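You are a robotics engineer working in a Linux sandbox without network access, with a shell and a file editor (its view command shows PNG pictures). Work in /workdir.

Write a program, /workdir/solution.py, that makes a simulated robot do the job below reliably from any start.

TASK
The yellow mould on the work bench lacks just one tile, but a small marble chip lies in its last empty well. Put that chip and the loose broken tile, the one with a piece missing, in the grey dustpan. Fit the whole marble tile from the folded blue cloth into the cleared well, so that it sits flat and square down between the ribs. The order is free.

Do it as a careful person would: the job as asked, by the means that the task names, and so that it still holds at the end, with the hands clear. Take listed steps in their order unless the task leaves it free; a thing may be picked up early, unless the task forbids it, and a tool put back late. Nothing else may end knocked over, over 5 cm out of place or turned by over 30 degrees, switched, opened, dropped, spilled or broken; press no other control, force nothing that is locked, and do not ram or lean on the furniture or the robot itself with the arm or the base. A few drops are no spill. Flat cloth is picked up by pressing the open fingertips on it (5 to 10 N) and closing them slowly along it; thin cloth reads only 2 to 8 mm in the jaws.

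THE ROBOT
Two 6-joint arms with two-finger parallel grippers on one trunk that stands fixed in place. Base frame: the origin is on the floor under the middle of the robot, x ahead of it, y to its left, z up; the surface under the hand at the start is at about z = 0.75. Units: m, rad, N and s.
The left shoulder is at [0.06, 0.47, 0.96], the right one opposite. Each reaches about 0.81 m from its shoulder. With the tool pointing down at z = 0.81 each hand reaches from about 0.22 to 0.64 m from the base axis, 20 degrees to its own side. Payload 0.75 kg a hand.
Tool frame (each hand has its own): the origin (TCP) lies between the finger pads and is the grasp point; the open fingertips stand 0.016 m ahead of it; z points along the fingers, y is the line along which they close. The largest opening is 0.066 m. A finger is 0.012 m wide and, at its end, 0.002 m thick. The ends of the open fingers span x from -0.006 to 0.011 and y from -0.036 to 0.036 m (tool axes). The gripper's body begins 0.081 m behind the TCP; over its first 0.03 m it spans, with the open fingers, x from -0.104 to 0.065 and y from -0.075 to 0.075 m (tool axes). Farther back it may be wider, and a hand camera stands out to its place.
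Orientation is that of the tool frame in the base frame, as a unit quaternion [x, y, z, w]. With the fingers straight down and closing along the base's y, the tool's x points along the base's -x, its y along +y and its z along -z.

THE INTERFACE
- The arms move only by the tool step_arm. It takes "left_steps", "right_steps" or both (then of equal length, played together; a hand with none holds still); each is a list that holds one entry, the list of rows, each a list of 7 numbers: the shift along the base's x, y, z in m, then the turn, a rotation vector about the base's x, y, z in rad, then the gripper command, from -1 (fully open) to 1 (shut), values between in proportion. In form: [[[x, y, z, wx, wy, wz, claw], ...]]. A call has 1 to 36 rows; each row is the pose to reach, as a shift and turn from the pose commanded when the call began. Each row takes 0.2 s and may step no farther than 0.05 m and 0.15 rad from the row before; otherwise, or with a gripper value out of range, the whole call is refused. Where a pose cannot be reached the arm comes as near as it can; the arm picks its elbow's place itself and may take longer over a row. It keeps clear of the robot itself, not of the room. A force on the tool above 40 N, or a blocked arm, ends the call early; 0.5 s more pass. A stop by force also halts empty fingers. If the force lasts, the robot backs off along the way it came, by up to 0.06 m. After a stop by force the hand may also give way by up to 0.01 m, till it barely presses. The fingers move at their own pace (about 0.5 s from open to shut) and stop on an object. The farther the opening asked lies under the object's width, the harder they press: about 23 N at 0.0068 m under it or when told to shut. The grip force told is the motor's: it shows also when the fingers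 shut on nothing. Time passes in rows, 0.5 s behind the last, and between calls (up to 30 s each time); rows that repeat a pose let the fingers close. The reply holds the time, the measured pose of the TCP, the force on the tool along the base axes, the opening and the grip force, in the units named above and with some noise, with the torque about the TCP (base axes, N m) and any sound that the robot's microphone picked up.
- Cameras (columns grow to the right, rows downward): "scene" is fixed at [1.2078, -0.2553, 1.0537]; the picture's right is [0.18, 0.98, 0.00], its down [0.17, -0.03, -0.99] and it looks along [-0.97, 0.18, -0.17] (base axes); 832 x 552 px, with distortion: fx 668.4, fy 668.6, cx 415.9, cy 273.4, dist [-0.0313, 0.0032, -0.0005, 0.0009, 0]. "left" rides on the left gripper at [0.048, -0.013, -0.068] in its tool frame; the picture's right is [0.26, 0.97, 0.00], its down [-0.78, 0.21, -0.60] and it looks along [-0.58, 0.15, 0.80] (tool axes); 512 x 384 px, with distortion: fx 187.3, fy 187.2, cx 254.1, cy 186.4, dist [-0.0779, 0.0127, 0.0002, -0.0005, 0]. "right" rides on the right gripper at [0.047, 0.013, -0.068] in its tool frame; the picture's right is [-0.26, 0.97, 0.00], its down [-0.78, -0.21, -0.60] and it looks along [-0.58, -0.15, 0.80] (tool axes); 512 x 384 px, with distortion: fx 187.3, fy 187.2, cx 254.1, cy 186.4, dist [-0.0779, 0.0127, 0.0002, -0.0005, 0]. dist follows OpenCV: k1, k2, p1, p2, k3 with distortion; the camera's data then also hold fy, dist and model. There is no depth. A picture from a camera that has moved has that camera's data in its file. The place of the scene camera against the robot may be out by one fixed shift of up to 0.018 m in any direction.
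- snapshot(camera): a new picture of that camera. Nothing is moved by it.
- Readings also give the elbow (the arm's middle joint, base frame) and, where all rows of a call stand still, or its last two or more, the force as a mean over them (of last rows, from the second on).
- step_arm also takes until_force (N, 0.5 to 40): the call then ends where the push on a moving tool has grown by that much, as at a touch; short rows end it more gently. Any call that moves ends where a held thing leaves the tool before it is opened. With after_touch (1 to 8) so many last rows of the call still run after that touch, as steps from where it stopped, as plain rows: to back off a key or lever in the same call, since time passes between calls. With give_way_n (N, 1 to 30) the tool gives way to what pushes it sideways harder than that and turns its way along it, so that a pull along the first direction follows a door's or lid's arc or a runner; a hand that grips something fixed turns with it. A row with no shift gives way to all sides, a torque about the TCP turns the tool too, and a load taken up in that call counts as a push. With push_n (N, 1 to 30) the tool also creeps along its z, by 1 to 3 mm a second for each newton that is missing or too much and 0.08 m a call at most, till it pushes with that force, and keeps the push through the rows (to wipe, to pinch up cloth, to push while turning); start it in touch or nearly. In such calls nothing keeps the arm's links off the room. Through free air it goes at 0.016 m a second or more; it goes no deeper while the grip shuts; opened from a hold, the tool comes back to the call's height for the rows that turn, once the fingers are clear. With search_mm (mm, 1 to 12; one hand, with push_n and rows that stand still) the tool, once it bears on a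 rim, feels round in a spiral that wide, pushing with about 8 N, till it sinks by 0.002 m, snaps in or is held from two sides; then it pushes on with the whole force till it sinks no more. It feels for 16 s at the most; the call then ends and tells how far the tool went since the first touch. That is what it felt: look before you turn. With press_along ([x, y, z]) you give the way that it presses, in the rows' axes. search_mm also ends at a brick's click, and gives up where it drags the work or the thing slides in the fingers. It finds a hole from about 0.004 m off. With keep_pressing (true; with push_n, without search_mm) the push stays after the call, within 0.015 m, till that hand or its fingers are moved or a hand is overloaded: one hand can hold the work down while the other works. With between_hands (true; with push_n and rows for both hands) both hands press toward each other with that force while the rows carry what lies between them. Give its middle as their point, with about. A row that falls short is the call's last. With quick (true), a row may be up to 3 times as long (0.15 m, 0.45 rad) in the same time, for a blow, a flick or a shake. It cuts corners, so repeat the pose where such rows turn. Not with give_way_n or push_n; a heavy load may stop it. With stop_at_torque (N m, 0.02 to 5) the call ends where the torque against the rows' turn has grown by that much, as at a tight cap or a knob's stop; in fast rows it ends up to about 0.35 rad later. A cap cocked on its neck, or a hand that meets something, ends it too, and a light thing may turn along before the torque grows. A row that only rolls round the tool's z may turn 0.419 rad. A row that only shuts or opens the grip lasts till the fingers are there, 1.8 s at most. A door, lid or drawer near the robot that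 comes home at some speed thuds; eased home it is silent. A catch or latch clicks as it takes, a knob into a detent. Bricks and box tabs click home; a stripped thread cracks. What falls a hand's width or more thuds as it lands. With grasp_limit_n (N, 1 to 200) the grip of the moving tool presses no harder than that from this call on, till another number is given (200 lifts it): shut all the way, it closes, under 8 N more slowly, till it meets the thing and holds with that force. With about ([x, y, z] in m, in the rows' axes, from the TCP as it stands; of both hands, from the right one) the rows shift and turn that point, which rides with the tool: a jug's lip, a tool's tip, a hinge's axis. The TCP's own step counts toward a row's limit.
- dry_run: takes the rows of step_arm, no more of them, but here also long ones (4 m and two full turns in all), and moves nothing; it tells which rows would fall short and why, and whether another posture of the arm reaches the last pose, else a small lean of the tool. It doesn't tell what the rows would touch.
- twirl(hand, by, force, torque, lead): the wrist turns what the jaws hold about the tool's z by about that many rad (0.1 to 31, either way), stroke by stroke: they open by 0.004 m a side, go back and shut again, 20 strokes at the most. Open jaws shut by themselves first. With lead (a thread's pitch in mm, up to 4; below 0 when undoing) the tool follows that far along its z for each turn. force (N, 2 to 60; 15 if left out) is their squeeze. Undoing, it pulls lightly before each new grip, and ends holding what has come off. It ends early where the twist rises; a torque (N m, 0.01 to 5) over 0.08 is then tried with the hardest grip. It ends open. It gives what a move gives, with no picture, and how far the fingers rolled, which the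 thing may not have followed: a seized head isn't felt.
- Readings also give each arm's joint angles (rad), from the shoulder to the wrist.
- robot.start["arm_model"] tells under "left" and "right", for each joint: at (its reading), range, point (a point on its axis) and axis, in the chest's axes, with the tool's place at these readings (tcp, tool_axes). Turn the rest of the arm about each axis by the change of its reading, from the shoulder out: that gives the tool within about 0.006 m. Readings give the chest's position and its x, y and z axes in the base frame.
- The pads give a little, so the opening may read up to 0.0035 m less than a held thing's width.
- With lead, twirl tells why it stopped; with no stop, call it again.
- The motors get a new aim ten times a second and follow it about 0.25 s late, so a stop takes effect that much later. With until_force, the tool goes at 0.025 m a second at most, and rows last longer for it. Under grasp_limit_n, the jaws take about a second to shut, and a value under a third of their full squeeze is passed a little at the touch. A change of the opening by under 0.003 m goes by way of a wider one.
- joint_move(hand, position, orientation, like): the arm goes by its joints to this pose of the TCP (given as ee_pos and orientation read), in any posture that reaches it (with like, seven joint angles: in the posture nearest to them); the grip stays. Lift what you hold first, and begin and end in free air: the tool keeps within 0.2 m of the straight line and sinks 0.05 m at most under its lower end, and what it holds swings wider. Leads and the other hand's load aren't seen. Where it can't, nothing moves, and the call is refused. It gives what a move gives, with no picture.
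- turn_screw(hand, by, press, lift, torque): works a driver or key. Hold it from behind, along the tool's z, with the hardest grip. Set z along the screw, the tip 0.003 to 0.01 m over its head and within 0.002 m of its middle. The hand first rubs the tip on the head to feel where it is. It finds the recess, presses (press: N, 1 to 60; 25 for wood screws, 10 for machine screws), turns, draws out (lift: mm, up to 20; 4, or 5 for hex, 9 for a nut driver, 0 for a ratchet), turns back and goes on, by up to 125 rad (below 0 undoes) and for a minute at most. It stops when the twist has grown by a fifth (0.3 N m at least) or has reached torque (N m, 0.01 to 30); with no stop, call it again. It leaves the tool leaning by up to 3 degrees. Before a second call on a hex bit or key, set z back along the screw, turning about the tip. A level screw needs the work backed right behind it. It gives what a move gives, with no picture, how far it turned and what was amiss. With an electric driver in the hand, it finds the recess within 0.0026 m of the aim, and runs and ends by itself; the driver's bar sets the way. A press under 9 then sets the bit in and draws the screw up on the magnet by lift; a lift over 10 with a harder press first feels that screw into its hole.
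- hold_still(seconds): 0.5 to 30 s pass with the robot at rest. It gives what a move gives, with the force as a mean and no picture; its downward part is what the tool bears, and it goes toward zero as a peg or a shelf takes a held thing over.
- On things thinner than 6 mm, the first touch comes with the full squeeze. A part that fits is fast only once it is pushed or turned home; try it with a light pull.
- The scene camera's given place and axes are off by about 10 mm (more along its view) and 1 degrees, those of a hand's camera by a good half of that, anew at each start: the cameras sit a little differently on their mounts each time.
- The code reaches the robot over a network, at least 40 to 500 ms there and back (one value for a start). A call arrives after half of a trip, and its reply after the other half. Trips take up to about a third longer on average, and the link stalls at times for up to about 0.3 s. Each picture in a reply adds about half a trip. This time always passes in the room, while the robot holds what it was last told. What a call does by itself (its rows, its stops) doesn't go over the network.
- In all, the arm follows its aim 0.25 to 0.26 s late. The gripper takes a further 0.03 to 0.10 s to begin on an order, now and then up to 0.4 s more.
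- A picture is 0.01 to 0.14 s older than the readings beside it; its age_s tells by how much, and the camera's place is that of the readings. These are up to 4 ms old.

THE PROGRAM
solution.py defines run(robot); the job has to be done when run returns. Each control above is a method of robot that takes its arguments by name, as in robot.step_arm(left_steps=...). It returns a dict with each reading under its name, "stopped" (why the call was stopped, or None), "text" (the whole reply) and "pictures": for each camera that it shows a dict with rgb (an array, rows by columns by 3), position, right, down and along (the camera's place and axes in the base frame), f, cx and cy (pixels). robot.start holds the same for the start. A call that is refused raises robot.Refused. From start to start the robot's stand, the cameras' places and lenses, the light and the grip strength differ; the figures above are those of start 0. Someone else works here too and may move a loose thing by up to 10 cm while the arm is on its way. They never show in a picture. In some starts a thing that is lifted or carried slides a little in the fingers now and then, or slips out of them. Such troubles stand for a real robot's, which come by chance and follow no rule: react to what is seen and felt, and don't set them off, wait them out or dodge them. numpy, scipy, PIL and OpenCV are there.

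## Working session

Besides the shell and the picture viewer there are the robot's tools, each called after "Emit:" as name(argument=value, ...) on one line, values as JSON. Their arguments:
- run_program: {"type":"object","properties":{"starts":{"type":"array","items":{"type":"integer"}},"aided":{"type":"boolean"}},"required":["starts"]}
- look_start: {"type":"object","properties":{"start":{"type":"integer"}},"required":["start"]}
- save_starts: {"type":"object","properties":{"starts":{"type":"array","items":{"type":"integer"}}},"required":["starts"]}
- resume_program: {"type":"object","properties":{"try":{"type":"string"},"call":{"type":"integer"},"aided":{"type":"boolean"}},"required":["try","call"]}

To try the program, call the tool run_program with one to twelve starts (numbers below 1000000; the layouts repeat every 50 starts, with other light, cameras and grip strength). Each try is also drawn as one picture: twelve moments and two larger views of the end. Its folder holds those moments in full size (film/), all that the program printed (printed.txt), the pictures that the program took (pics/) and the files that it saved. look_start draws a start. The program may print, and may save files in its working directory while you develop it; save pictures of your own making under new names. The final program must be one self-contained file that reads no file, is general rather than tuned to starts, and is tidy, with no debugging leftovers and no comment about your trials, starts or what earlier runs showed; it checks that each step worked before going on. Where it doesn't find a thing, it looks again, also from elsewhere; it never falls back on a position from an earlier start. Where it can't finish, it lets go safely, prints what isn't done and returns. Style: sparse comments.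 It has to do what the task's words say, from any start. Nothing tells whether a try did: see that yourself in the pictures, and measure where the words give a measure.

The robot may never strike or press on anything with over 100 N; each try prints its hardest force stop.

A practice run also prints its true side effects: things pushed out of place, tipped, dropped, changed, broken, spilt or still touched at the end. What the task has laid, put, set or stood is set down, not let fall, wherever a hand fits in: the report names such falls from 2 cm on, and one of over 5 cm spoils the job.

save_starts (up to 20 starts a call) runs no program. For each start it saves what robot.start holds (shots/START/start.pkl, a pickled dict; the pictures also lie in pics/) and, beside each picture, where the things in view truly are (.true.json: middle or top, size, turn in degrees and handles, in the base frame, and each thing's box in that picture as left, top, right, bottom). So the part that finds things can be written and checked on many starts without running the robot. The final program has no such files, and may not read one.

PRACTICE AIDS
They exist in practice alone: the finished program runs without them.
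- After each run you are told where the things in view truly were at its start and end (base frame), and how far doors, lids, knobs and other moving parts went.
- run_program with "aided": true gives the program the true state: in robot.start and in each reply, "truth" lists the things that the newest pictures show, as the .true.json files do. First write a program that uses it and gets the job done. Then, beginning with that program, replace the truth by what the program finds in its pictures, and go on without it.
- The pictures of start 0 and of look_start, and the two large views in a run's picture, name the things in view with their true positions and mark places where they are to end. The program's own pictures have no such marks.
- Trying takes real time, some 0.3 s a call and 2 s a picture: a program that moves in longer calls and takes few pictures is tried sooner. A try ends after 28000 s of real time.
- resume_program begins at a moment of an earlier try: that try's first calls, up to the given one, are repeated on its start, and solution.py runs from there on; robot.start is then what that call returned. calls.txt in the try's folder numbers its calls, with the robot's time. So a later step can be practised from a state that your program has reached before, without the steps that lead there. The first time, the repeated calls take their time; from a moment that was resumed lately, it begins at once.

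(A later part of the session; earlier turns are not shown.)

```bash
cd /workdir && sed -n 520,1000p solution.py
```

```text
    def travel(self, tool):
        """Go to the pose by way of a height that clears the things on the bench."""
        lifted = [shift(z=max(0.0, SAFE_HEIGHT - apply(T, TIP)[2])) @ T for T in (self.tool, tool)]
        near = norm((tool - self.tool)[:2, 3]) < 0.02 and norm(rotvec(inv(self.tool) @ tool)) < 0.2
        self.follow([tool] if near else lifted + [tool], 0.03)

    def grip(self, width, limit=NO_LIMIT):
        self.claw, self.limit, self.held = float(np.clip(1 - 2 * width / OPEN, -1, 1)), limit, 0.0
        self.send([self.aim] * 3)

    def pinch(self):
        """Shut firmly to centre the thing, then ease off: a hard grip flings what slips."""
        self.grip(0)
        width = self.width
        self.grip(0, LIGHT_GRIP)
        # On a thin thing the force limit may not take effect, so the opening is set instead.
        for under in (0.0006, 0.0003, 0.0) * 2:
            if width < 0.003 or 3 < self.squeeze < 1.5 * LIGHT_GRIP:
                return
            self.grip(width + 0.006)
            self.grip(width - under)
        if self.squeeze <= 3:
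            self.grip(0, LIGHT_GRIP)

    def snap(self):
        view = View(self.robot.snapshot(camera=self.side)["pictures"][self.side])
        self.told_mounts.append(inv(self.told) @ view.told)
        return view

    def look(self):
        """Take a picture and place its camera, by the mould where that shows."""
        view, rough = self.snap(), not self.oriented
        mask_fingers(view, self.mount, self.width)
        q = self.chain.inverse(view.told @ inv(self.nominal), self.q)
        self.q = self.q if q is None else q
        predicted = self.camera(self.q)
        X, count, info = fit_ribs(view, inv(predicted), (12, 9, 6, 4, 3, 2) if rough else (5, 3, 2))
        self.fix = np.eye(4)
        view.on_mould = count >= 40 and norm(inv(X)[:3, 3] - predicted[:3, 3]) < (0.03 if rough else 0.015)
        if view.on_mould:
            noise = camera_noise(X, info)
            doubt = np.diag([0.001] * 3 + [0.004] * 3) ** 2
            self.fix = twist(doubt @ np.linalg.solve(doubt + noise, untwist(inv(X @ predicted))))
            self.sightings.append((view.told, X, noise))
        elif self.oriented and ribs_due(view, inv(predicted)) >= 100:
            self.oriented = False
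            raise Trouble("the mould is no longer where it was")
        view.T, view.white = predicted @ self.fix, self.white
        return view

    def heading(self, point):
        x, y, _ = point - self.shoulder
        return np.arctan2(y, x)

    def leaned(self, tool, pivot):
        """The pose, leaned about `pivot` no more than the arm needs to reach it."""
        axis = -rot([0, 0, self.heading(pivot)])[:, 1]
        for lean in LEANS:
            candidate = pose(rot(lean * axis), pivot) @ pose(place=-np.asarray(pivot)) @ tool
            if self.reaches(candidate):
                return candidate
        raise OutOfReach(f"the {self.side} arm can't get there")

    def vantage(self, point, distance, turn=0.0):
        """A pose whose fingers point at `point` from that distance."""
        return self.leaned(pointing_down(point, self.heading(point)) @ twist([0, 0, -distance, 0, 0, -turn]), point)

    def park(self):
        base = self.parts(self.model)[0]
        self.travel(base @ pointing_down([0.33, 0.36 * self.sign, BENCH_GUESS + 0.24]))

    def orient(self):
        """Find the mould, and learn from several views of it how the arm truly stands."""
        for x, y, yaw in ((0.34, 0.16, -0.3), (0.42, 0.25, -0.7), (0.28, 0.3, 0.0), (0.45, 0.1, 0.2)):
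            base = self.parts(self.model)[0]
            self.travel(base @ pointing_down([x, y * self.sign, BENCH_GUESS + 0.24], yaw * self.sign))
            view = self.snap()
            mount = find_mount([view], self.nominal, self.width)
            self.mount = self.mount if mount is None else mount
            mask_fingers(view, self.mount, self.width)
            X = find_mould(view, BENCH_GUESS + RIB_HEIGHT)
            if X is not None:
                break
        else:
            raise Trouble("the mould is not to be seen")
        self.sightings = [(view.told, X, camera_noise(X, fit_ribs(view, X, (2,))[2]))]
        base = inv(level((view.told @ X)[:3, 3], yaw_of(view.told @ X)))
        self.model[:4] = *base[:3, 3], yaw_of(base)
        self.calibrate()
        view.T, views = inv(X), [view]
        for x, y, distance, turn in SURVEY:
            self.follow([self.vantage([x, y * self.sign, 0], distance, turn * self.sign)], 0.035)
            views.append(self.look())
            self.calibrate()
        mount = find_mount(views, self.nominal, self.width)
        if mount is None or len(self.sightings) < 4:
            raise Trouble(f"the {self.side} camera can't be calibrated")
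        self.mount, self.white = mount, bench_colour(views)
        for view in views:
            view.white = self.white
        return views

    def calibrate(self):
        """Fit the arm's errors to all sightings of the mould."""
        mounts = np.array(self.told_mounts)
        self.nominal = pose(Rotation.from_matrix(mounts[:, :3, :3]).mean().as_matrix(), mounts[:, :3, 3].mean(0))
        floor = np.diag([0.0004] * 3 + [0.001] * 3) ** 2
        data = [(self.chain.inverse(told @ inv(self.nominal), self.q), X, inv(np.linalg.cholesky(noise + floor)))
                for told, X, noise in self.sightings]
        expected = np.r_[np.zeros(8), untwist(self.mount @ inv(self.nominal))]
        spread = np.array([np.inf] * 4 + [0.015, 0.02, 0.04, 0.03] + [0.002] * 3 + [0.012, 0.012, 0.04])

        def residuals(model):
            seen = [weight @ untwist(X @ self.camera(q, model)) for q, X, weight in data if q is not None]
            return np.concatenate(seen + [(model - expected) / spread])

        self.model = least_squares(residuals, self.model, x_scale=0.01, loss="soft_l1", f_scale=3.0).x
        self.fix = np.eye(4)


def camera_noise(X, info):
    """Covariance of the camera's pose, in its own frame, from a fit of the mould at X."""
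    R = X[:3, :3]
    carry = np.block([[R, np.cross(X[:3, 3], R.T).T], [np.zeros((3, 3)), R]])
    return 0.5 ** 2 * carry @ inv(info + np.eye(6)) @ carry.T


BENCH = -RIB_HEIGHT
TILE_TOP = THICK - WELL_DEPTH
# The dustpan's frame: origin in the middle of its floor, x toward its lip.
PAN_BACK, PAN_TAPER, PAN_GATE, PAN_FRONT, PAN_LIP, PAN_SIDE = -0.08, -0.03, 0.065, 0.089, 0.131, 0.121
PAN_FLOOR, PAN_WALL, PAN_HANDLE = BENCH + 0.005, BENCH + 0.053, BENCH + 0.066
CLOTH = BENCH + 0.02


def tints(plan, white):
    """Brightness, redness and blueness against the bench's colour."""
    c = np.log(plan.rgb + 8) - white
    return c[..., 1], c[..., 0] - c[..., 1], c[..., 2] - c[..., 1]


def bench_colour(views):
    colours = []
    for view in views:
        plan = Plan(view, shift(z=BENCH), 0.26, 0.004)
        around = plan.seen & (plan.x > -0.2) & (np.maximum(np.abs(plan.x), np.abs(plan.y)) > 0.172)
        colours.append(np.log(plan.rgb[around] + 8))
    colours = np.vstack(colours)
    red = colours[:, 0] - colours[:, 1]
    return np.median(colours[red > np.percentile(red, 60)], 0)


def find_well(views):
    """The middle of the mould's one orange cell, or None."""
    scores = {}
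    for view in views:
        plan = Plan(view, np.eye(4), INNER, 0.002)
        orange = tints(plan, view.white)[2] < -0.18
        for x in CENTRES:
            for y in CENTRES:
                cell = (np.abs(plan.x - x) < 0.02) & (np.abs(plan.y - y) < 0.02)
                if plan.seen[cell].mean() > 0.8:
                    scores.setdefault((x, y), []).append(orange[cell].mean())
    best = max(scores, key=lambda cell: np.median(scores[cell]), default=None)
    return np.r_[best, 0] if best and np.median(scores[best]) > 0.4 else None


def find_dustpan(view):
    """The dustpan's frame, by its black lip and the grey floor behind that, or None."""
    step = 0.004
    plan = Plan(view, level([view.T[0, 3] + 0.05, view.T[1, 3], PAN_FLOOR], 0), (0.32, 0.4), step)
    light, red, blue = tints(plan, view.white)
    neutral = (red > -0.165) & (red < -0.05) & (blue < 0.2) & (blue > 0.02)
    usable = plan.seen & (np.abs(plan.points[..., :2]).max(-1) > INNER + RIM)
    dark, grey = usable & neutral & (light < -0.42), usable & neutral & (light >= -0.42)
    lip_votes = np.where(dark, 1.0, -1.0 * plan.seen).astype(np.float32)
    floor_votes = np.where(grey, 1.0, -1.0 * plan.seen).astype(np.float32)
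    x, y = np.mgrid[-42:43, -42:43] * step
    depth = PAN_LIP - PAN_FRONT

    def vote(yaw):
        u, v = np.cos(yaw) * x + np.sin(yaw) * y, np.abs(np.cos(yaw) * y - np.sin(yaw) * x)
        lip = (np.abs(u) < depth / 2) & (v < PAN_SIDE)
        rim = (np.abs(u) < depth / 2 + 0.012) & (v < PAN_SIDE + 0.012) & ~lip
        floor = (u < -depth / 2) & (u > -0.11) & (v < PAN_SIDE - 0.01)
        on_lip, around, behind = (cv2.filter2D(votes, -1, (area / area.sum()).astype(np.float32),
                                               borderType=cv2.BORDER_CONSTANT)
                                  for votes, area in ((lip_votes, lip), (dark.astype(np.float32), rim),
                                                      (floor_votes, floor)))
        score = np.where((on_lip > 0.3) & (behind > 0.1), on_lip - 0.7 * around + 0.5 * behind, 0)
        return score.max(), yaw, plan.points.reshape(-1, 3)[score.argmax()]

    score, yaw, _ = max((vote(a) for a in np.radians(np.arange(-180, 180, 8))), key=lambda v: v[0])
    if score < 0.65:
        return None
    _, yaw, lip = max((vote(yaw + a) for a in np.radians(np.arange(-5, 6))), key=lambda v: v[0])
    return level(lip, yaw) @ shift(-PAN_FRONT - depth / 2)


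def bounding_box(outline):
    """The frame and the two sides of the least rectangle round a level outline."""
    corners = cv2.boxPoints(cv2.minAreaRect((outline[:, :2] * 1000).astype(np.float32))) / 1000
    a, b = corners[1] - corners[0], corners[2] - corners[1]
    return level([*corners.mean(0), outline[0, 2]], np.arctan2(a[1], a[0])), np.array([norm(a), norm(b)])


def contours(mask):
    return cv2.findContours(mask.astype(np.uint8), cv2.RETR_EXTERNAL, cv2.CHAIN_APPROX_NONE)[0]


def disc(size):
    return cv2.getStructuringElement(cv2.MORPH_ELLIPSE, (int(size) | 1,) * 2)


def find_cloth(view):
    """The box of the folded cloth's top, or None."""
    plan = Plan(view, shift(*view.T[:2, 3], CLOTH), 0.25, 0.002)
    blue = ((tints(plan, view.white)[2] > 0.3) & plan.seen & (plan.points[..., 0] > -0.3)).astype(np.uint8)
    blue = cv2.morphologyEx(blue, cv2.MORPH_OPEN, np.ones((5, 5)))
    contour = max(contours(blue), key=cv2.contourArea, default=None)
    if contour is None or not 0.018 < cv2.contourArea(contour) * plan.step ** 2 < 0.028:
        return None
    return bounding_box(plan.place(contour[:, 0, 1], contour[:, 0, 0]))


class Site:
    """The mould, the dustpan and the cloth, as heights over the bench's plan."""

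    def __init__(self, well):
        self.well, self.pan, self.cloth = well, None, None

    def on_cloth(self, points):
        if self.cloth is None:
            return np.zeros(points.shape[:-1], bool)
        frame, sides = self.cloth
        return np.all(np.abs(apply(inv(frame), points)[..., :2]) < sides / 2, -1)

    def in_well(self, points):
        return np.abs(points[..., :2] - self.well[:2]).max(-1) < WELL / 2

    def in_pan(self, points):
        x, y, _ = np.moveaxis(apply(inv(self.pan), points), -1, 0)
        return (x > PAN_BACK) & (x < PAN_FRONT - 0.01) & (np.abs(y) < PAN_SIDE)

    def ground(self, points):
        out = np.abs(points[..., :2]).max(-1)
        z = np.select([self.in_well(points), out < INNER, out < INNER + RIM, self.on_cloth(points)],
                      [-WELL_DEPTH, TILE_TOP, 0.0, CLOTH], BENCH)
        return z if self.pan is None else np.where(self.in_pan(points), PAN_FLOOR, z)

    def top(self, points):
        if self.pan is None:
            return self.ground(points)
        x, y, _ = np.moveaxis(apply(inv(self.pan), points), -1, 0)
        within = (x > PAN_BACK - 0.008) & (x < PAN_LIP) & (np.abs(y) < PAN_SIDE + 0.008)
        wall = within & ((x < PAN_BACK + 0.018) | (np.abs(y) > PAN_SIDE - 0.008))
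        handle = (x > PAN_BACK - 0.14) & (x < PAN_BACK) & (np.abs(y) < 0.017)
        walls = np.interp(x, [PAN_TAPER, PAN_LIP], [PAN_WALL, PAN_FLOOR])
        pan = np.select([handle, wall, within], [PAN_HANDLE, walls, PAN_FLOOR], BENCH)
        return np.maximum(self.ground(points), pan)

    def is_level_under(self, piece):
        return np.ptp(self.top(piece.outline + 0.15 * (piece.middle - piece.outline))) < 0.001

    def way_into_pan(self, start, spot):
        """Corners of a low way to the spot: round the dustpan's back and in where its side has tapered off."""
        x, y, _ = apply(inv(self.pan), start)
        behind, outside = min(x, PAN_BACK - 0.058), np.sign(y) * (PAN_SIDE + 0.065)
        corners = []
        if x < PAN_BACK and abs(y) < PAN_SIDE + 0.025:
            corners += [(behind, y), (behind, np.sign(y) * (PAN_SIDE + 0.025)), (PAN_BACK - 0.02, outside)]
        if x < PAN_BACK or abs(y) > PAN_SIDE:
            corners += [(PAN_GATE - 0.04, outside), (PAN_GATE, 0.75 * outside), (PAN_GATE, 0.4 * outside)]
        return apply(self.pan, [(*corner, 0) for corner in corners + [spot]])

    def room(self, points, margin=0.0):
        """The least height of the points over what lies under them or within `margin` of that."""
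        points = points[points[:, 2] < points[:, 2].min() + PAN_HANDLE - BENCH]
        around = margin * np.array([[0, 0, 0], [1, 0, 0], [-1, 0, 0], [0, 1, 0], [0, -1, 0]])
        return np.min(points[:, None, 2] - self.top(points[:, None] + around))


class Piece:
    """A flat bit of marble, by the outline of its top. `middle` lies on its underside."""

    def __init__(self, outline, tilt=np.eye(3)):
        self.outline, self.tilt = outline, tilt
        flat = outline @ tilt
        moments = cv2.moments((flat[:, :2] * 1000).astype(np.float32))
        self.area = moments["m00"]
        self.middle = tilt @ np.r_[np.array([moments["m10"], moments["m01"]]) / self.area / 1000, flat[0, 2] - THICK]
        box, self.sides = bounding_box(flat)
        self.box = pose(tilt) @ box
        self.by_change = False

    @property
    def kind(self):
        short, long = sorted(self.sides)
        fill = self.area / (1e6 * short * long)
        if 35 < self.area < 300 and long < 0.026 and short > 0.004 and fill > 0.5:
            return "chip"
        if 0.04 < short and long < 0.062 and fill > 0.84:
            return "tile"
        if 1150 < self.area < 2100 and long < 0.075 and 0.5 < fill <= 0.84:
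            return "broken tile"
        return None


def marble_colour(plan, white, site):
    """Where the plan shows marble, and where that tells it from the ground: not over the laid tiles."""
    light, red, blue = tints(plan, white)
    in_well = site.in_well(plan.points)
    by_pan = site.pan is None or norm(plan.points - site.pan[:3, 3], axis=-1) < 0.3
    marble = (red < np.where(in_well, 0.04, np.where(by_pan, -0.175, -0.125))) & (blue > -0.2) & (blue < 0.27)
    return marble & (light > -1.3), in_well | (np.abs(plan.points[..., :2]).max(-1) > INNER + RIM / 2)


def marble_pieces(view, site, centre, half):
    """The loose pieces within `half` of `centre`, off the mould or in its empty well."""
    step = 0.0005 if np.max(half) < 0.1 else 0.001
    plan = Plan(view, shift(centre[0], centre[1]), half, step)
    plan.rgb = cv2.GaussianBlur(plan.rgb, (0, 0), 0.0006 / step)
    marble, telling = marble_colour(plan, view.white, site)
    marble = cv2.morphologyEx((marble & telling & plan.seen).astype(np.uint8), cv2.MORPH_OPEN, disc(0.003 / step))
    marble = cv2.morphologyEx(marble, cv2.MORPH_CLOSE, disc(0.005 / step))
    hidden = np.pad(~(plan.seen & telling)[1:-1, 1:-1], 1, constant_values=True)
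    hidden = cv2.dilate(hidden.astype(np.uint8), np.ones((3, 3)))
    pieces = []
    for contour in contours(marble):
        columns, rows = contour[:, 0].T
        if cv2.contourArea(contour) * step ** 2 < 30e-6 or hidden[rows, columns].mean() > 0.05:
            continue
        outline = plan.place(rows, columns)
        middle = outline.mean(0)
        ground = CLOTH if site.on_cloth(view.at_height(middle, CLOTH + THICK / 2)) else min(site.ground(middle), 0.0)
        pieces.append(Piece(view.at_height(outline, ground + THICK / 2) + [0, 0, THICK / 2]))
    return pieces


class Evidence(Plan):
    """How much each spot near there looks like loose marble: by its colour, or by a change since `before`."""

    def __init__(self, view, before, site, near):
        frame = shift(near[0], near[1], TILE_TOP + THICK / 2)
        super().__init__(view, frame, 0.11, 0.0008)
        then = Plan(before, frame, 0.11, self.step)
        self.view, self.seen = view, self.seen & then.seen
        self.rgb, then.rgb = (cv2.GaussianBlur(plan.rgb, (0, 0), 1.2) for plan in (self, then))
        change = np.log((self.rgb + 20) / (then.rgb + 20))
        change -= np.median(change[self.seen], 0) if self.seen.any() else 0
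        clear = 0.08 + 2 * norm(np.gradient(np.log(then.rgb + 20).mean(2)), axis=0)
        shade = np.clip(change.mean(2), -0.3, 0)
        other = np.minimum(norm(change - shade[..., None], axis=2) / clear, 1) * (tints(self, view.white)[1] < -0.07)
        marble, telling = marble_colour(self, view.white, site)
        score = np.where(marble & telling, 1, other - (1 - other) * np.minimum(-shade / clear, 1) * ~telling)
        self.score = (score * self.seen).astype(np.float32)
        self.blurred = {size: cv2.GaussianBlur(self.score, (0, 0), size / self.step) for size in (0.002, 0.0008)}

    def contrast(self, T, outline, normals, size):
        """How much more like marble it is inside the silhouette of a piece at T than outside."""
        side_shows = ((apply(inv(T), self.view.T[:3, 3]) - outline) * normals).sum(1) > 0
        edge = outline + np.outer(0.5 - side_shows, [0, 0, THICK])
        beside = apply(T, np.vstack([edge - 1.5 * size * normals, edge + 1.5 * size * normals]))
        crossing = self.view.at_height(beside, self.frame[2, 3]) - self.frame[:3, 3]
        values = map_coordinates(self.blurred[size], (crossing[:, :2] / self.step + self.count).T, order=1)
        return np.subtract(*values.reshape(2, -1)).mean()


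def match_outline(plans, outline):
    """The best place of a level outline at each turn, as (score, pose), the best first."""
    step = plans[0].step
    votes = (sum(plan.score for plan in plans) / np.maximum(sum(plan.seen for plan in plans), 1)).astype(np.float32)
    size = int(norm(outline, axis=1).max() / step) + 8
    matches = []
    for yaw in np.radians(np.arange(0, 360, 10)):
        corners = (outline @ rot([0, 0, -yaw]) / step + size)[:, 1::-1]
        inside = cv2.fillPoly(np.zeros((2 * size + 1,) * 2, np.uint8), [np.round(corners).astype(np.int32)], 1)
        ring = cv2.dilate(inside, disc(11)) - inside
        score = cv2.filter2D(votes, -1, (inside / inside.sum() - ring / ring.sum()).astype(np.float32))
        matches.append((score.max(), level(plans[0].points.reshape(-1, 3)[score.argmax()], yaw)))
    return sorted(matches, key=lambda match: -match[0])


def find_shape(plans, site, shape):
    """A piece of that shape, lying level or aslant. Gives a score, over 1 for a clear find, and the piece."""
    outline = (shape.outline - shape.middle) * [1, 1, 0]
    normals = np.cross(gaussian_filter1d(outline, 3, axis=0, order=1, mode="wrap"), [0, 0, 1])
    normals *= np.sign((normals * outline).sum()) / norm(normals, axis=1)[:, None]
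    sparse = slice(None, None, max(1, len(outline) // 70))
    units = np.array([0.001, 0.003, 0.003, 0.1] + [0.0 if shape.kind == "chip" else 0.2] * 2)

    def resting(d):
        _, x, y, yaw, roll, pitch = d
        T = pose(rot([roll, pitch, 0]) @ rot([0, 0, yaw]), [x, y, 0])
        underside = apply(T, (outline - 0.003 * normals)[sparse] - [0, 0, THICK / 2])
        return shift(z=np.max(site.ground(underside) - underside[:, 2])) @ T

    def cost(d, start, size):
        d = start + d * units
        T, blurred = resting(d), outline[sparse] + d[0] * normals[sparse]
        return 20 * T[2, 3] - np.mean([plan.contrast(T, blurred, normals[sparse], size) for plan in plans])

    matches, fits = match_outline(plans, outline), []
    for _, T in matches[:6]:
        best = np.r_[0, T[:2, 3], yaw_of(T), 0, 0]
        for size in plans[0].blurred:
            fit = minimize(cost, np.zeros(6), (best, size), "Nelder-Mead",
                           options={"initial_simplex": np.eye(7, 6), "xatol": 0.03, "fatol": 0.001})
            best = best + fit.x * units
        fits.append((fit.fun, resting(best)))
    T = min(fits, key=lambda fit: fit[0])[1]
    piece = Piece(apply(T, outline + [0, 0, THICK / 2]), T[:3, :3] @ rot([0, 0, -yaw_of(T)]))
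    piece.by_change = True
    return matches[0][0] / (0.75 if shape.kind == "chip" else 0.5), piece


# Ways to come down round a piece: a cost, the jaws' slack and the fingers' distance from other things.
APPROACHES = [(0.0, 0.014, 0.003), (0.8, 0.008, 0.001)]


def hand_points(width):
    """Points on the outside of the fingers, the gripper's body and the camera (tool frame)."""
    points = [[TIP[0] + a * (0.0052 + 0.33 * h), side * (width / 2 + b * (0.002 + 0.42 * h)), TIP[2] - h]
              for h in (0, 0.004, 0.008, 0.016, 0.03, 0.045, 0.06, 0.08)
              for a in (-1, 0, 1) for b in (0, 1) for side in (-1, 1)]
    points += [[x, y, -0.081] for x in np.linspace(-0.104, 0.065, 12) for y in np.linspace(-0.075, 0.075, 11)]
    points += [[x, y, -0.055] for x in (0.03, 0.05, 0.07) for y in (-0.035, -0.015, 0.0, 0.015, 0.035)]
    return np.array(points)


def low_grasp(middle, heading, lean):
    """The pose in which the pads touch the ground and their lowest part lies beside `middle`."""
    tool = pointing_down(middle, heading, lean)
    pad = apply(tool, [TIP + [a * (0.0052 + 0.33 * h), 0, -h]
                       for a in np.linspace(-1, 1, 11) for h in np.arange(0, 0.008, 0.0005)])
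    lowest = pad[:, 2].min()
    centre = pad[pad[:, 2] < lowest + 0.004].mean(0)
    return shift(*middle - [centre[0], centre[1], lowest]) @ tool


def pinches(piece):
    """Ways to pinch the piece, as (cost, frame, span), the surest first. The jaws close along the frame's y."""
    found, limit = [], 0.35 if piece.kind == "chip" else 0.2
    for heading in np.radians(np.arange(-180, 180, 3)):
        frame = pose(piece.tilt @ rot([0, 0, heading]), piece.middle)
        x, y, _ = apply(inv(frame), piece.outline).T
        half = min(0.005, 0.25 * np.ptp(x))
        for along in np.linspace(-0.38, 0.38, 17) * np.ptp(x):
            cuts = [y[np.abs(x - along - d) < 0.0008] for d in (-half, 0, half)]
            if min(len(cut) for cut in cuts) < 2:
                continue
            sides = np.array([[cut.min(), cut.max()] for cut in cuts])
            slant = np.sqrt(np.mean((np.diff(sides, axis=0) / half) ** 2))
            span = np.ptp(sides)
            if slant < limit and 0.005 < span < OPEN - 0.011:
                middle = shift(along, (sides.min() + sides.max()) / 2)
                cost = 3 * slant + 1.5 * abs(along) / np.ptp(x) + 1.5 * span / piece.sides.min()
                found.append((cost, frame @ middle, span))
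    return sorted(found, key=lambda pinch: pinch[0])


def plan_grasp(hand, site, piece, missed=()):
    """The tool's pose and the opening to come down with, or None. Poses like the `missed` ones are shunned."""
    if site.room(piece.outline) < -0.03:
        return None  # under the dustpan's handle
    best, least, most_rise = None, np.inf, 0.0025 if piece.kind == "chip" else 0.004
    leans = [(lean, low_grasp(np.zeros(3), 0, lean)) for lean in LEANS[LEANS < 0.7]]
    for (penalty, slack, margin), (cost, frame, span) in product(APPROACHES, pinches(piece)):
        turn = abs(wrap(yaw_of(frame) - hand.heading(piece.middle)))
        cost += penalty + 0.15 * turn
        if cost >= least or turn > 2.4:
            continue
        opening = min(OPEN, span + slack)
        points = hand_points(opening)
        for lean, grasp in leans:
            tool = frame @ grasp
            misses = sum(norm((T - tool)[:3, 3]) < 0.015 and abs(T[:3, 1] @ tool[:3, 1]) > 0.95 for T in missed)
            total = cost + 2.5 * lean + 0.7 * misses
            if total >= least or misses > 1:
                break
            rise = max(0.0, -site.room(apply(tool, points), margin))
```

```bash
cd /workdir && sed -n 1000,1471p solution.py
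```

```text
            rise = max(0.0, -site.room(apply(tool, points), margin))
            total += 400 * max(0.0, rise - 0.001)
            if rise < most_rise and total < least and hand.reaches(tool):
                best, least = (shift(z=rise) @ tool, opening), total
    return best


def plan_drag(hand, site, piece):
    """A pose of the shut fingers on the piece and a shift that draws it clear, or else nearer; or None."""
    bearings, length = np.radians(np.arange(0, 360, 15)), piece.sides.max()
    around = np.c_[np.cos(bearings), np.sin(bearings), 0 * bearings]
    rays = piece.middle + np.arange(0, length / 2 + 0.02, 0.002)[:, None, None] * around
    nearer = -0.01 * rot([0, 0, hand.heading(piece.middle)])[:, 0]
    away = nearer - np.maximum(site.top(rays), piece.middle[2]).mean(0) @ around
    if piece.middle[0] < -INNER:
        away[0] = max(away[0], 0.0)  # never toward the bench's edge
    if norm(away) < 1e-6:
        return None
    away *= (0.012 + 0.35 * length) / norm(away)
    top, points = piece.middle + THICK * piece.tilt[:, 2], hand_points(0.0)
    ahead = piece.outline[np.argmax(piece.outline @ away)]
    for share in (0.0, 0.3, 0.6, 0.8):
        for lean in LEANS:
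            for turn in np.radians([0, 30, -30, 60, -60, 90, -90, 120, -120]):
                tool = low_grasp(top + share * (ahead - top), hand.heading(top) + turn, lean)
                if site.room(apply(tool, points), 0.002) > -0.002 and hand.reaches(tool):
                    return tool, pose(place=away)
    return None


SQUARE = TILE / 2 * np.array([[1, 1, 0], [-1, 1, 0], [-1, -1, 0], [1, -1, 0]])
UNDERSIDE = SQUARE - [0, 0, THICK]
LYING = np.array([0.01, 0.01, 0.01, 0.003, 0.003, 0.1])
LOOSE = np.array([0.01, 0.01, 0.01, 0.2, 0.2, 0.1])


def fit_edges(view, top, spread):
    """The pose of the whole tile's top, from its outline against a coloured ground, or None."""
    X = inv(view.T) @ top
    prior = X, spread
    colours = [view.rgb[..., k] - view.rgb[..., 1] for k in (0, 2)]
    points, directions = [], []
    for a, b in zip(SQUARE, np.roll(SQUARE, -1, 0)):
        side_shows = (inv(X)[:3, 3] - a) @ (a + b) > 0
        points.append(np.linspace(a, b, 34)[3:-3] - [0, 0, THICK * side_shows])
        directions.append(np.tile((b - a) / TILE, (28, 1)))
    points, directions = np.vstack(points), np.vstack(directions)
    for reach in (8, 5, 3, 2):
        u, normals = view.lines(X, points, directions)
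        offsets = np.arange(-reach - 3, reach + 3.01, 0.25)
        chroma = np.stack([profiles(colour, u, normals, offsets) for colour in colours], -1)
        change = chroma[:, -8:].mean(1) - chroma[:, :8].mean(1)
        contrast = norm(change, axis=1)
        ramp = gaussian_filter1d((chroma * change[:, None]).sum(-1), 4, order=1)
        offset, step = peaks(ramp[:, 12:-12], offsets[12:-12])
        found = u + offset[:, None] * normals
        good = view.sees(found + 3 * normals) & view.sees(found - 3 * normals) & (contrast > 12) & (step > 0)
        X, residual, _ = view.align(X, points, found, normals, 1.0 * good, reach / 3, prior)
    per_side = (good & (np.abs(residual) < 0.7)).reshape(4, -1).sum(1)
    return view.T @ X if per_side.min() >= 8 and per_side.sum() >= 60 else None


def whole_tile(top):
    outline = np.vstack([np.linspace(a, b, 96) for a, b in zip(SQUARE, np.roll(SQUARE, -1, 0))])
    return Piece(apply(top, outline), top[:3, :3] @ rot([0, 0, -yaw_of(top)]))


def grain(view, frame, half, size):
    """The marble's pattern in a plane, at about that size (m), and where it is seen."""
    plan = Plan(view, frame, half, min(size, 0.001) / 1.2)
    grey, seen = np.log(plan.rgb.mean(2) + 30), plan.seen.astype(np.float32)
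    fine, coarse = (cv2.GaussianBlur(grey * seen, (0, 0), s / plan.step)
                    / (cv2.GaussianBlur(seen, (0, 0), s / plan.step) + 1e-3) for s in (size, 4 * size))
    return (fine - coarse) * seen, plan


class Face:
    """The whole tile's own pattern, to follow it where its outline doesn't show."""
    HALF = TILE / 2 - 0.002

    def __init__(self, view, top):
        self.patterns = {size: grain(view, top, self.HALF, size) for size in (0.001, 0.0005)}

    def fit(self, view, top, spread=LOOSE):
        """Refine the pose of the top. Gives it and the match (1 at best)."""
        for size, (known, plan) in self.patterns.items():
            use = plan.seen & grain(view, top, self.HALF, size)[1].seen
            if use.mean() < 0.4:
                return top, 0.0
            known = known[use] / norm(known[use])

            def residuals(d):
                pattern = grain(view, top @ twist(d), self.HALF, size)[0][use]
                return np.r_[100 * (pattern / (norm(pattern) + 1e-9) - known), d / spread]

            d, steps = np.zeros(6), np.diag([1.5e-4] * 3 + [6e-3] * 3)
            for _ in range(6):
                J = np.stack([(residuals(d + e) - residuals(d - e)) / (2 * e.sum()) for e in steps], 1)
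                d -= np.linalg.lstsq(J, residuals(d), rcond=None)[0]
            match = 1 - norm(residuals(d)[:-6] / 100) ** 2 / 2
            top = top @ twist(d)
        return top, match

    def find(self, view, guess, reach):
        """Search within `reach` (m) of the guess, at any turn, also aslant. Gives the top's pose, or None."""
        known = self.patterns[0.001][0]
        middle = (len(known) - 1) / 2
        turned = {yaw: cv2.warpAffine(known, cv2.getRotationMatrix2D((middle, middle), yaw, 1), known.shape)
                  for yaw in range(0, 360, 5)}
        slants = [0.5 * rot([0, 0, k * np.pi / 4])[0] for k in range(8)]
        for tilts in ([np.zeros(3)], slants):
            tries = []
            for tilt in tilts:
                pattern, plan = grain(view, guess @ pose(rot(tilt)), reach + self.HALF, 0.001)
                for yaw, template in turned.items():
                    score = cv2.matchTemplate(pattern, template, cv2.TM_CCOEFF_NORMED)
                    place = plan.place(*np.array(np.unravel_index(score.argmax(), score.shape)) + middle)
                    tries.append((score.max(), pose(plan.frame[:3, :3] @ rot([0, 0, np.radians(yaw)]), place)))
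            for _, T in sorted(tries, key=lambda t: -t[0])[:3]:
                top, match = self.fit(view, T)
                if match > 0.6:
                    return self.fit(view, top)[0]
        return None


TRIES, NUDGES = 18, 5
CLEARANCE = 0.01
# Where the scrap is laid, in the dustpan's frame.
SPOTS = {"broken tile": (0.01, 0.02), "chip": (0.01, -0.05)}
# Where to look for a thing: a shift from its last place, and the distance.
SEARCH = [(0, 0, 0.11), (0.07, 0, 0.11), (-0.05, 0, 0.11), (0, 0.1, 0.11), (0, -0.1, 0.11),
          (0.05, 0.2, 0.18), (0.05, -0.2, 0.18)]
PAN_SEARCH = [(0.04, 0, 0.17), (0.1, 0, 0.2), (0, 0.1, 0.22), (0, -0.1, 0.22), (-0.08, 0, 0.22)]
CLOTH_SEARCH = [(-0.04, 0, 0.2), (-0.04, -0.1, 0.22), (-0.12, 0, 0.22), (0.06, 0, 0.22), (-0.04, 0.1, 0.22)]
QUARTERS = np.arange(-1, 3) * np.pi / 2


class Job:
    def __init__(self, robot):
        self.troubles = Trouble, robot.Refused, ArithmeticError, ValueError, cv2.error
        self.left, self.right = Hand(robot, "left"), Hand(robot, "right")
        self.site = self.face = self.load = None
        self.surveys, self.shapes, self.missed = {}, {}, []
        self.near = {"broken tile": np.array([-0.1, 0.25, 0]), "cloth": np.array([-0.1, -0.35, 0])}

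    def survey(self, hand):
        """Orient the hand by the mould if that is due, and note what shows on the way."""
        if hand.oriented:
            return
        views = hand.orient()
        if self.site is None:
            well = find_well(views)
            if well is None:
                raise Trouble("no empty well is to be seen")
            self.site, self.near["chip"] = Site(well), well
        self.surveys.setdefault(hand, [view for view in views[1:] if view.on_mould])
        for view in views if hand is self.left else []:
            self.site.pan = find_dustpan(view) if self.site.pan is None else self.site.pan
            broken = self.piece_in(view, "broken tile", self.near["broken tile"], 0.25)
            if broken:
                self.near["broken tile"] = broken.middle
            chip = self.piece_in(view, "chip", self.site.well, 0.03)
            if chip:
                self.shapes["chip"] = chip
        hand.oriented = True

    def inspect(self, hand, tool):
        if hand.claw > -1:
            hand.grip(OPEN)
        hand.travel(tool)
        return hand.look()

    def views_round(self, hand, frame, looks):
        for x, y, distance in looks:
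            try:
                yield self.inspect(hand, hand.vantage(apply(frame, [x, y, 0]), distance))
            except OutOfReach:
                continue

    def piece_in(self, view, kind, near, half):
        pieces = sorted(marble_pieces(view, self.site, near, half), key=lambda p: norm(p.middle - near))
        if kind == "tile" and self.face:
            guesses = [(p.middle, 0.02) for p in pieces if 400 < p.area < 3000][:1] + [(near, min(half, 0.08))]
            for (x, y, z), reach in guesses:
                top = self.face.find(view, shift(x, y, max(z, 0) + THICK / 2), reach)
                if top is not None:
                    return whole_tile(top)
        elif kind == "tile":
            pieces = [p for p in pieces if norm(p.middle - self.site.cloth[0][:3, 3]) < 0.15]
        return next((p for p in pieces if p.kind == kind), None)

    def compare(self, hand, kind, near):
        """Repeat the best three earlier views of that place. Gives a score and the piece that has come there."""
        patch = near + np.pad(np.mgrid[-2:3, -2:3].reshape(2, -1).T * 0.02, ((0, 0), (0, 1)))
        earlier = sorted(self.surveys[hand], key=lambda v: -v.sees(v.project(patch)).mean() / norm(v.T[:3, 3] - near))
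        plans = [Evidence(self.inspect(hand, view.T @ inv(hand.mount)), view, self.site, near) for view in earlier[:3]]
        return find_shape(plans, self.site, self.shapes[kind])

    def locate(self, hand, kind):
        """Look where the piece was last, then round about. Scrap on the laid tiles or aslant takes several views."""
        near, finds = self.near[kind], []
        for view in self.views_round(hand, shift(*near), SEARCH):
            piece = self.piece_in(view, kind, near, 0.2)
            if kind in self.shapes and (not self.site.is_level_under(piece) if piece else not finds):
                finds.append(self.compare(hand, kind, piece.middle if piece else near))
            if piece:
                finds.append((1.0, piece))
            if any(score >= 1 for score, _ in finds):
                break
        score, piece = max(finds, key=lambda find: find[0], default=(0, None))
        if score < 0.75:
            raise Trouble(f"the {kind} is not to be seen")
        self.near[kind] = piece.middle
        if kind != "tile":
            self.shapes.setdefault(kind, piece)
        return piece

    def locate_pan(self):
        for view in self.views_round(self.left, shift(y=0.3) if self.site.pan is None else self.site.pan, PAN_SEARCH):
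            pan = find_dustpan(view)
            if pan is not None:
                self.site.pan = pan
                return
        raise Trouble("the dustpan is not to be seen")

    def locate_cloth(self):
        for view in self.views_round(self.right, shift(*self.near["cloth"]), CLOTH_SEARCH):
            cloth = find_cloth(view)
            if cloth is not None:
                self.site.cloth, self.near["cloth"] = cloth, cloth[0][:3, 3]
                self.near.setdefault("tile", self.near["cloth"])
                return
        raise Trouble("the cloth is not to be seen")

    def see_closely(self, view, kind, piece):
        """The piece as the hovering hand sees it. The whole tile's pattern is learnt here."""
        if piece.by_change:
            return piece
        piece = self.piece_in(view, kind, piece.middle, 0.06)
        if piece is None:
            raise Trouble(f"the {kind} is no longer where it was")
        if kind == "tile" and not (self.face and self.face.find(view, piece.box, 0.005) is not None):
            top = fit_edges(view, piece.box, LYING)
            if top is not None:
                self.face, piece = Face(view, top), whole_tile(top)
        return piece

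    def drag(self, hand, piece):
        plan = plan_drag(hand, self.site, piece)
        self.missed.clear()
        if plan is not None:
            tool, away = plan
            self.inspect(hand, shift(z=0.02) @ tool)
            hand.grip(0)
            hand.settle(shift(z=0.006) @ tool, 0.001)
            pressed = shift(z=-0.003) @ tool
            hand.follow([pressed, away @ pressed, away @ shift(z=0.02) @ tool], 0.004, free=False)

    def pick(self, hand, kind, piece):
        """Grasp the piece and lift it. Gives the pose of its top in the tool's frame."""
        for attempt in range(4):
            grasp = plan_grasp(hand, self.site, piece, self.missed)
            if grasp is None:
                self.drag(hand, piece)
                raise Trouble(f"the fingers don't fit round the {kind}")
            tool, opening = grasp
            hover, close, down = (pose(place=height * piece.tilt[:, 2]) @ tool for height in (0.025, 0.011, 0.0003))
            off = untwist(inv(hand.tool) @ hover)
            if attempt and norm(off[:3]) < 0.004 and norm(off[3:]) < 0.12:
                break
            piece = self.see_closely(self.inspect(hand, hover), kind, piece)
        self.missed.append(tool)
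        hand.grip(opening)
        hand.settle(close, 0.0015)
        hand.follow([down], 0.004, free=False)
        hand.pinch()
        if not 0.5 * piece.sides.min() < hand.width < piece.sides.max() + 0.005:
            hand.grip(opening)
            hand.follow([hover], 0.008)
            raise Trouble(f"the {kind} is not in the jaws")
        self.missed.clear()
        hand.held, to_tool = hand.width, inv(hand.tool)
        self.load = apply(to_tool, np.vstack([piece.outline[::4], piece.outline[::4] - THICK * piece.tilt[:, 2]]))
        hand.follow([shift(z=0.014) @ hand.tool], 0.006)
        return to_tool @ piece.box

    def carry(self, hand, corners, heading):
        """Carry the load low along the corners, and turn the hand upright to that heading."""
        start, points = hand.tool, np.vstack([self.load, hand_points(hand.width)])
        corners = [hand.tip] + list(corners)
        route = np.vstack([np.linspace(a, b, int(norm(a - b) / 0.015) + 2)[1:] for a, b in zip(corners, corners[1:])])
        tools = []
        for k, point in enumerate(route * [1, 1, 0] + [0, 0, 0.025]):
            turn = between(start, pointing_down(point, heading), min(1.0, k / 11) ** 2)[:3, :3]
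            tools.append(hand.leaned(pose(turn, point - turn @ TIP), point))
        margins = np.minimum(0.008, 0.2 * norm((route - hand.tip)[:, :2], axis=1))
        rises = np.array([CLEARANCE - self.site.room(apply(tool, points), m) for tool, m in zip(tools, margins)])
        rises = (rises - 0.008 * np.abs(np.subtract.outer(*[np.arange(len(rises))] * 2))).max(1)
        tools = [shift(z=rise) @ tool for rise, tool in zip(rises, tools)]
        hand.follow([shift(z=max(0.0, apply(tools[0], TIP)[2] - hand.tip[2])) @ start] + tools, 0.02)

    def release(self, hand):
        hand.grip(hand.width + 0.012)
        self.load = None
        hand.follow([shift(z=0.022) @ hand.tool], 0.008)

    def set_down(self, hand):
        points = apply(hand.tool, np.vstack([self.load, hand_points(hand.width)]))
        hand.follow([shift(z=-self.site.room(points) - 0.001) @ hand.tool], 0.004, free=False)
        self.release(hand)

    def bin(self, kind):
        """One go at a piece of scrap. True when it is seen to lie in the dustpan."""
        hand, site = self.left, self.site
        self.locate_pan()
        piece = self.locate(hand, kind)
        x, y, _ = apply(inv(site.pan), piece.middle)
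        if abs(x) < 0.06 and abs(y) < PAN_SIDE - 0.035 and piece.tilt[2, 2] > 0.99:
            return True
        self.pick(hand, kind, piece)
        corners = site.way_into_pan(hand.tip, SPOTS[kind])
        self.carry(hand, corners, hand.heading(corners[-1]))
        hand.look()
        self.set_down(hand)
        self.near[kind] = corners[-1]
        return False

    def straddle(self, point, headings):
        """The most upright pose at `point` that the right arm reaches with one of the headings."""
        hand = self.right
        handy = [h for h in headings if abs(wrap(h - hand.heading(point))) < 1.6]
        for lean in LEANS:
            for heading in handy:
                tool = low_grasp(point, heading, lean)
                if hand.reaches(tool):
                    return tool
        raise OutOfReach("the well is out of the right arm's reach")

    def lay_on_well(self, hold):
        """`hold` is the pose of the tile's top in the tool's frame."""
        hand, well = self.right, self.site.well
        upright = self.straddle(well, QUARTERS)

        def over_well(height):
            tool = level((0, 0, 0), -wrap(yaw_of(upright @ hold), np.pi / 2)) @ upright
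            underside, fingers = apply(tool @ hold, UNDERSIDE), apply(tool, hand_points(hand.width))
            lowest = min(underside[:, 2].min(), fingers[:, 2].min())
            return shift(*well[:2] - underside.mean(0)[:2], TILE_TOP + height - lowest) @ tool

        self.carry(hand, [well], yaw_of(upright) + np.pi)
        for height in (CLEARANCE, 0.005):
            hand.follow([over_well(height)], 0.008)
            view = hand.look()
            top = self.face.find(view, hand.tool @ hold, 0.008) if self.face else None
            hold = hold if top is None else inv(hand.tool) @ top
        hand.settle(over_well(0.0015), 0.0007, 0.003)
        self.release(hand)
        self.near["tile"] = well

    def tile_at_well(self):
        """The pose of the tile's top, if it was last seen at the well and is there."""
        well = self.site.well
        if self.face is None or norm((self.near["tile"] - well)[:2]) > 0.012:
            return None
        view = self.inspect(self.right, shift(z=0.025) @ self.straddle(well, QUARTERS))
        return self.face.find(view, shift(*well + [0, 0, 0.004]), 0.015)

    def nudge(self, top):
        """Push the side that rides on a rib into the well, by closing the jaws a little."""
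        hand, well = self.right, self.site.well
        corners = apply(top, UNDERSIDE) - well

        def rides(bearing):
            x, _, z = apply(level((0, 0, 0), -bearing), corners).T
            return np.sort(x + 0.5 * z)[-2:].sum()

        bearing = max(QUARTERS, key=rides)
        outward = rot([0, 0, bearing])[:, 0]
        place = well - 0.0025 * outward + [0, 0, TILE_TOP + 0.0013]
        tool = self.straddle(place, [bearing - np.pi / 2, bearing + np.pi / 2])
        self.inspect(hand, shift(z=0.012) @ tool)
        hand.settle(tool, 0.0008, 0.004)
        hand.look()
        pad = TILE - WELL / 2 - 0.0007
        hand.grip(2 * (pad - (hand.tip - well) @ outward))
        hand.grip(OPEN)
        hand.follow([shift(z=0.022) @ hand.tool], 0.008)

    def fit_tile(self):
        """One go at the whole tile. True when it is seen to sit in the well."""
        hand, well = self.right, self.site.well
        top = self.tile_at_well()
        if top is None:
            self.locate_cloth()
            piece = self.locate(hand, "tile")
            top = self.tile_at_well()
        for nudges in range(NUDGES + 1):
            if top is None:
                break
            off, askew = np.abs(top[:2, 3] - well[:2]).max(), abs(wrap(yaw_of(top), np.pi / 2))
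            if off < 0.002 and apply(top, SQUARE)[:, 2].max() < TILE_TOP + 0.0018:
                return True
            piece = whole_tile(top)
            if off > 0.004 or askew > 0.04 or nudges == NUDGES:
                break
            self.nudge(top)
            top = self.tile_at_well()
        self.lay_on_well(self.pick(hand, "tile", piece))
        return False

    def well_is_clear(self):
        well = self.site.well
        view = self.inspect(self.right, self.right.vantage(well, 0.08))
        return not any(self.site.in_well(piece.middle) for piece in marble_pieces(view, self.site, well, 0.04))

    def recover(self, hand, name):
        """Note where a load is now, set it down if it is still held, and open the hand."""
        with self.reporting(name):
            if self.load is not None:
                self.near[name] = hand.tip * [1, 1, 0]
                if hand.holds:
                    self.set_down(hand)
        self.load = None
        with self.reporting(name):
            hand.grip(OPEN)

    @contextmanager
    def reporting(self, name):
        try:
            yield
        except self.troubles as trouble:
            print(f"{name}: {trouble}")

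    def persist(self, hand, name, step, tries=TRIES):
        """Repeat the step till it tells that it is done."""
        for _ in range(tries):
            try:
                self.survey(hand)
                if step():
                    return True
            except self.troubles as trouble:
                print(f"{name}: {trouble}")
                self.recover(hand, name)
        return False

    def park(self, hand):
        for _ in range(3):
            with self.reporting(f"{hand.side} hand"):
                return hand.park()

    def work(self, done):
        left, right = self.left, self.right
        self.park(right)
        for kind in SPOTS:
            done[kind] = self.persist(left, kind, partial(self.bin, kind))
        self.park(left)
        if all(done[kind] for kind in SPOTS) or self.persist(right, "well", self.well_is_clear, 3):
            done["tile"] = self.persist(right, "tile", self.fit_tile)
        self.park(right)


def run(robot):
    done = {"broken tile": False, "chip": False, "tile": False}
    try:
        Job(robot).work(done)
    except (Trouble, robot.Refused) as trouble:
        print(f"Given up: {trouble}")
    for kind in SPOTS:
        if not done[kind]:
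            print(f"Not done: the {kind} is not in the dustpan.")
    if not done["tile"]:
        print("Not done: the whole tile does not sit in the well.")
```

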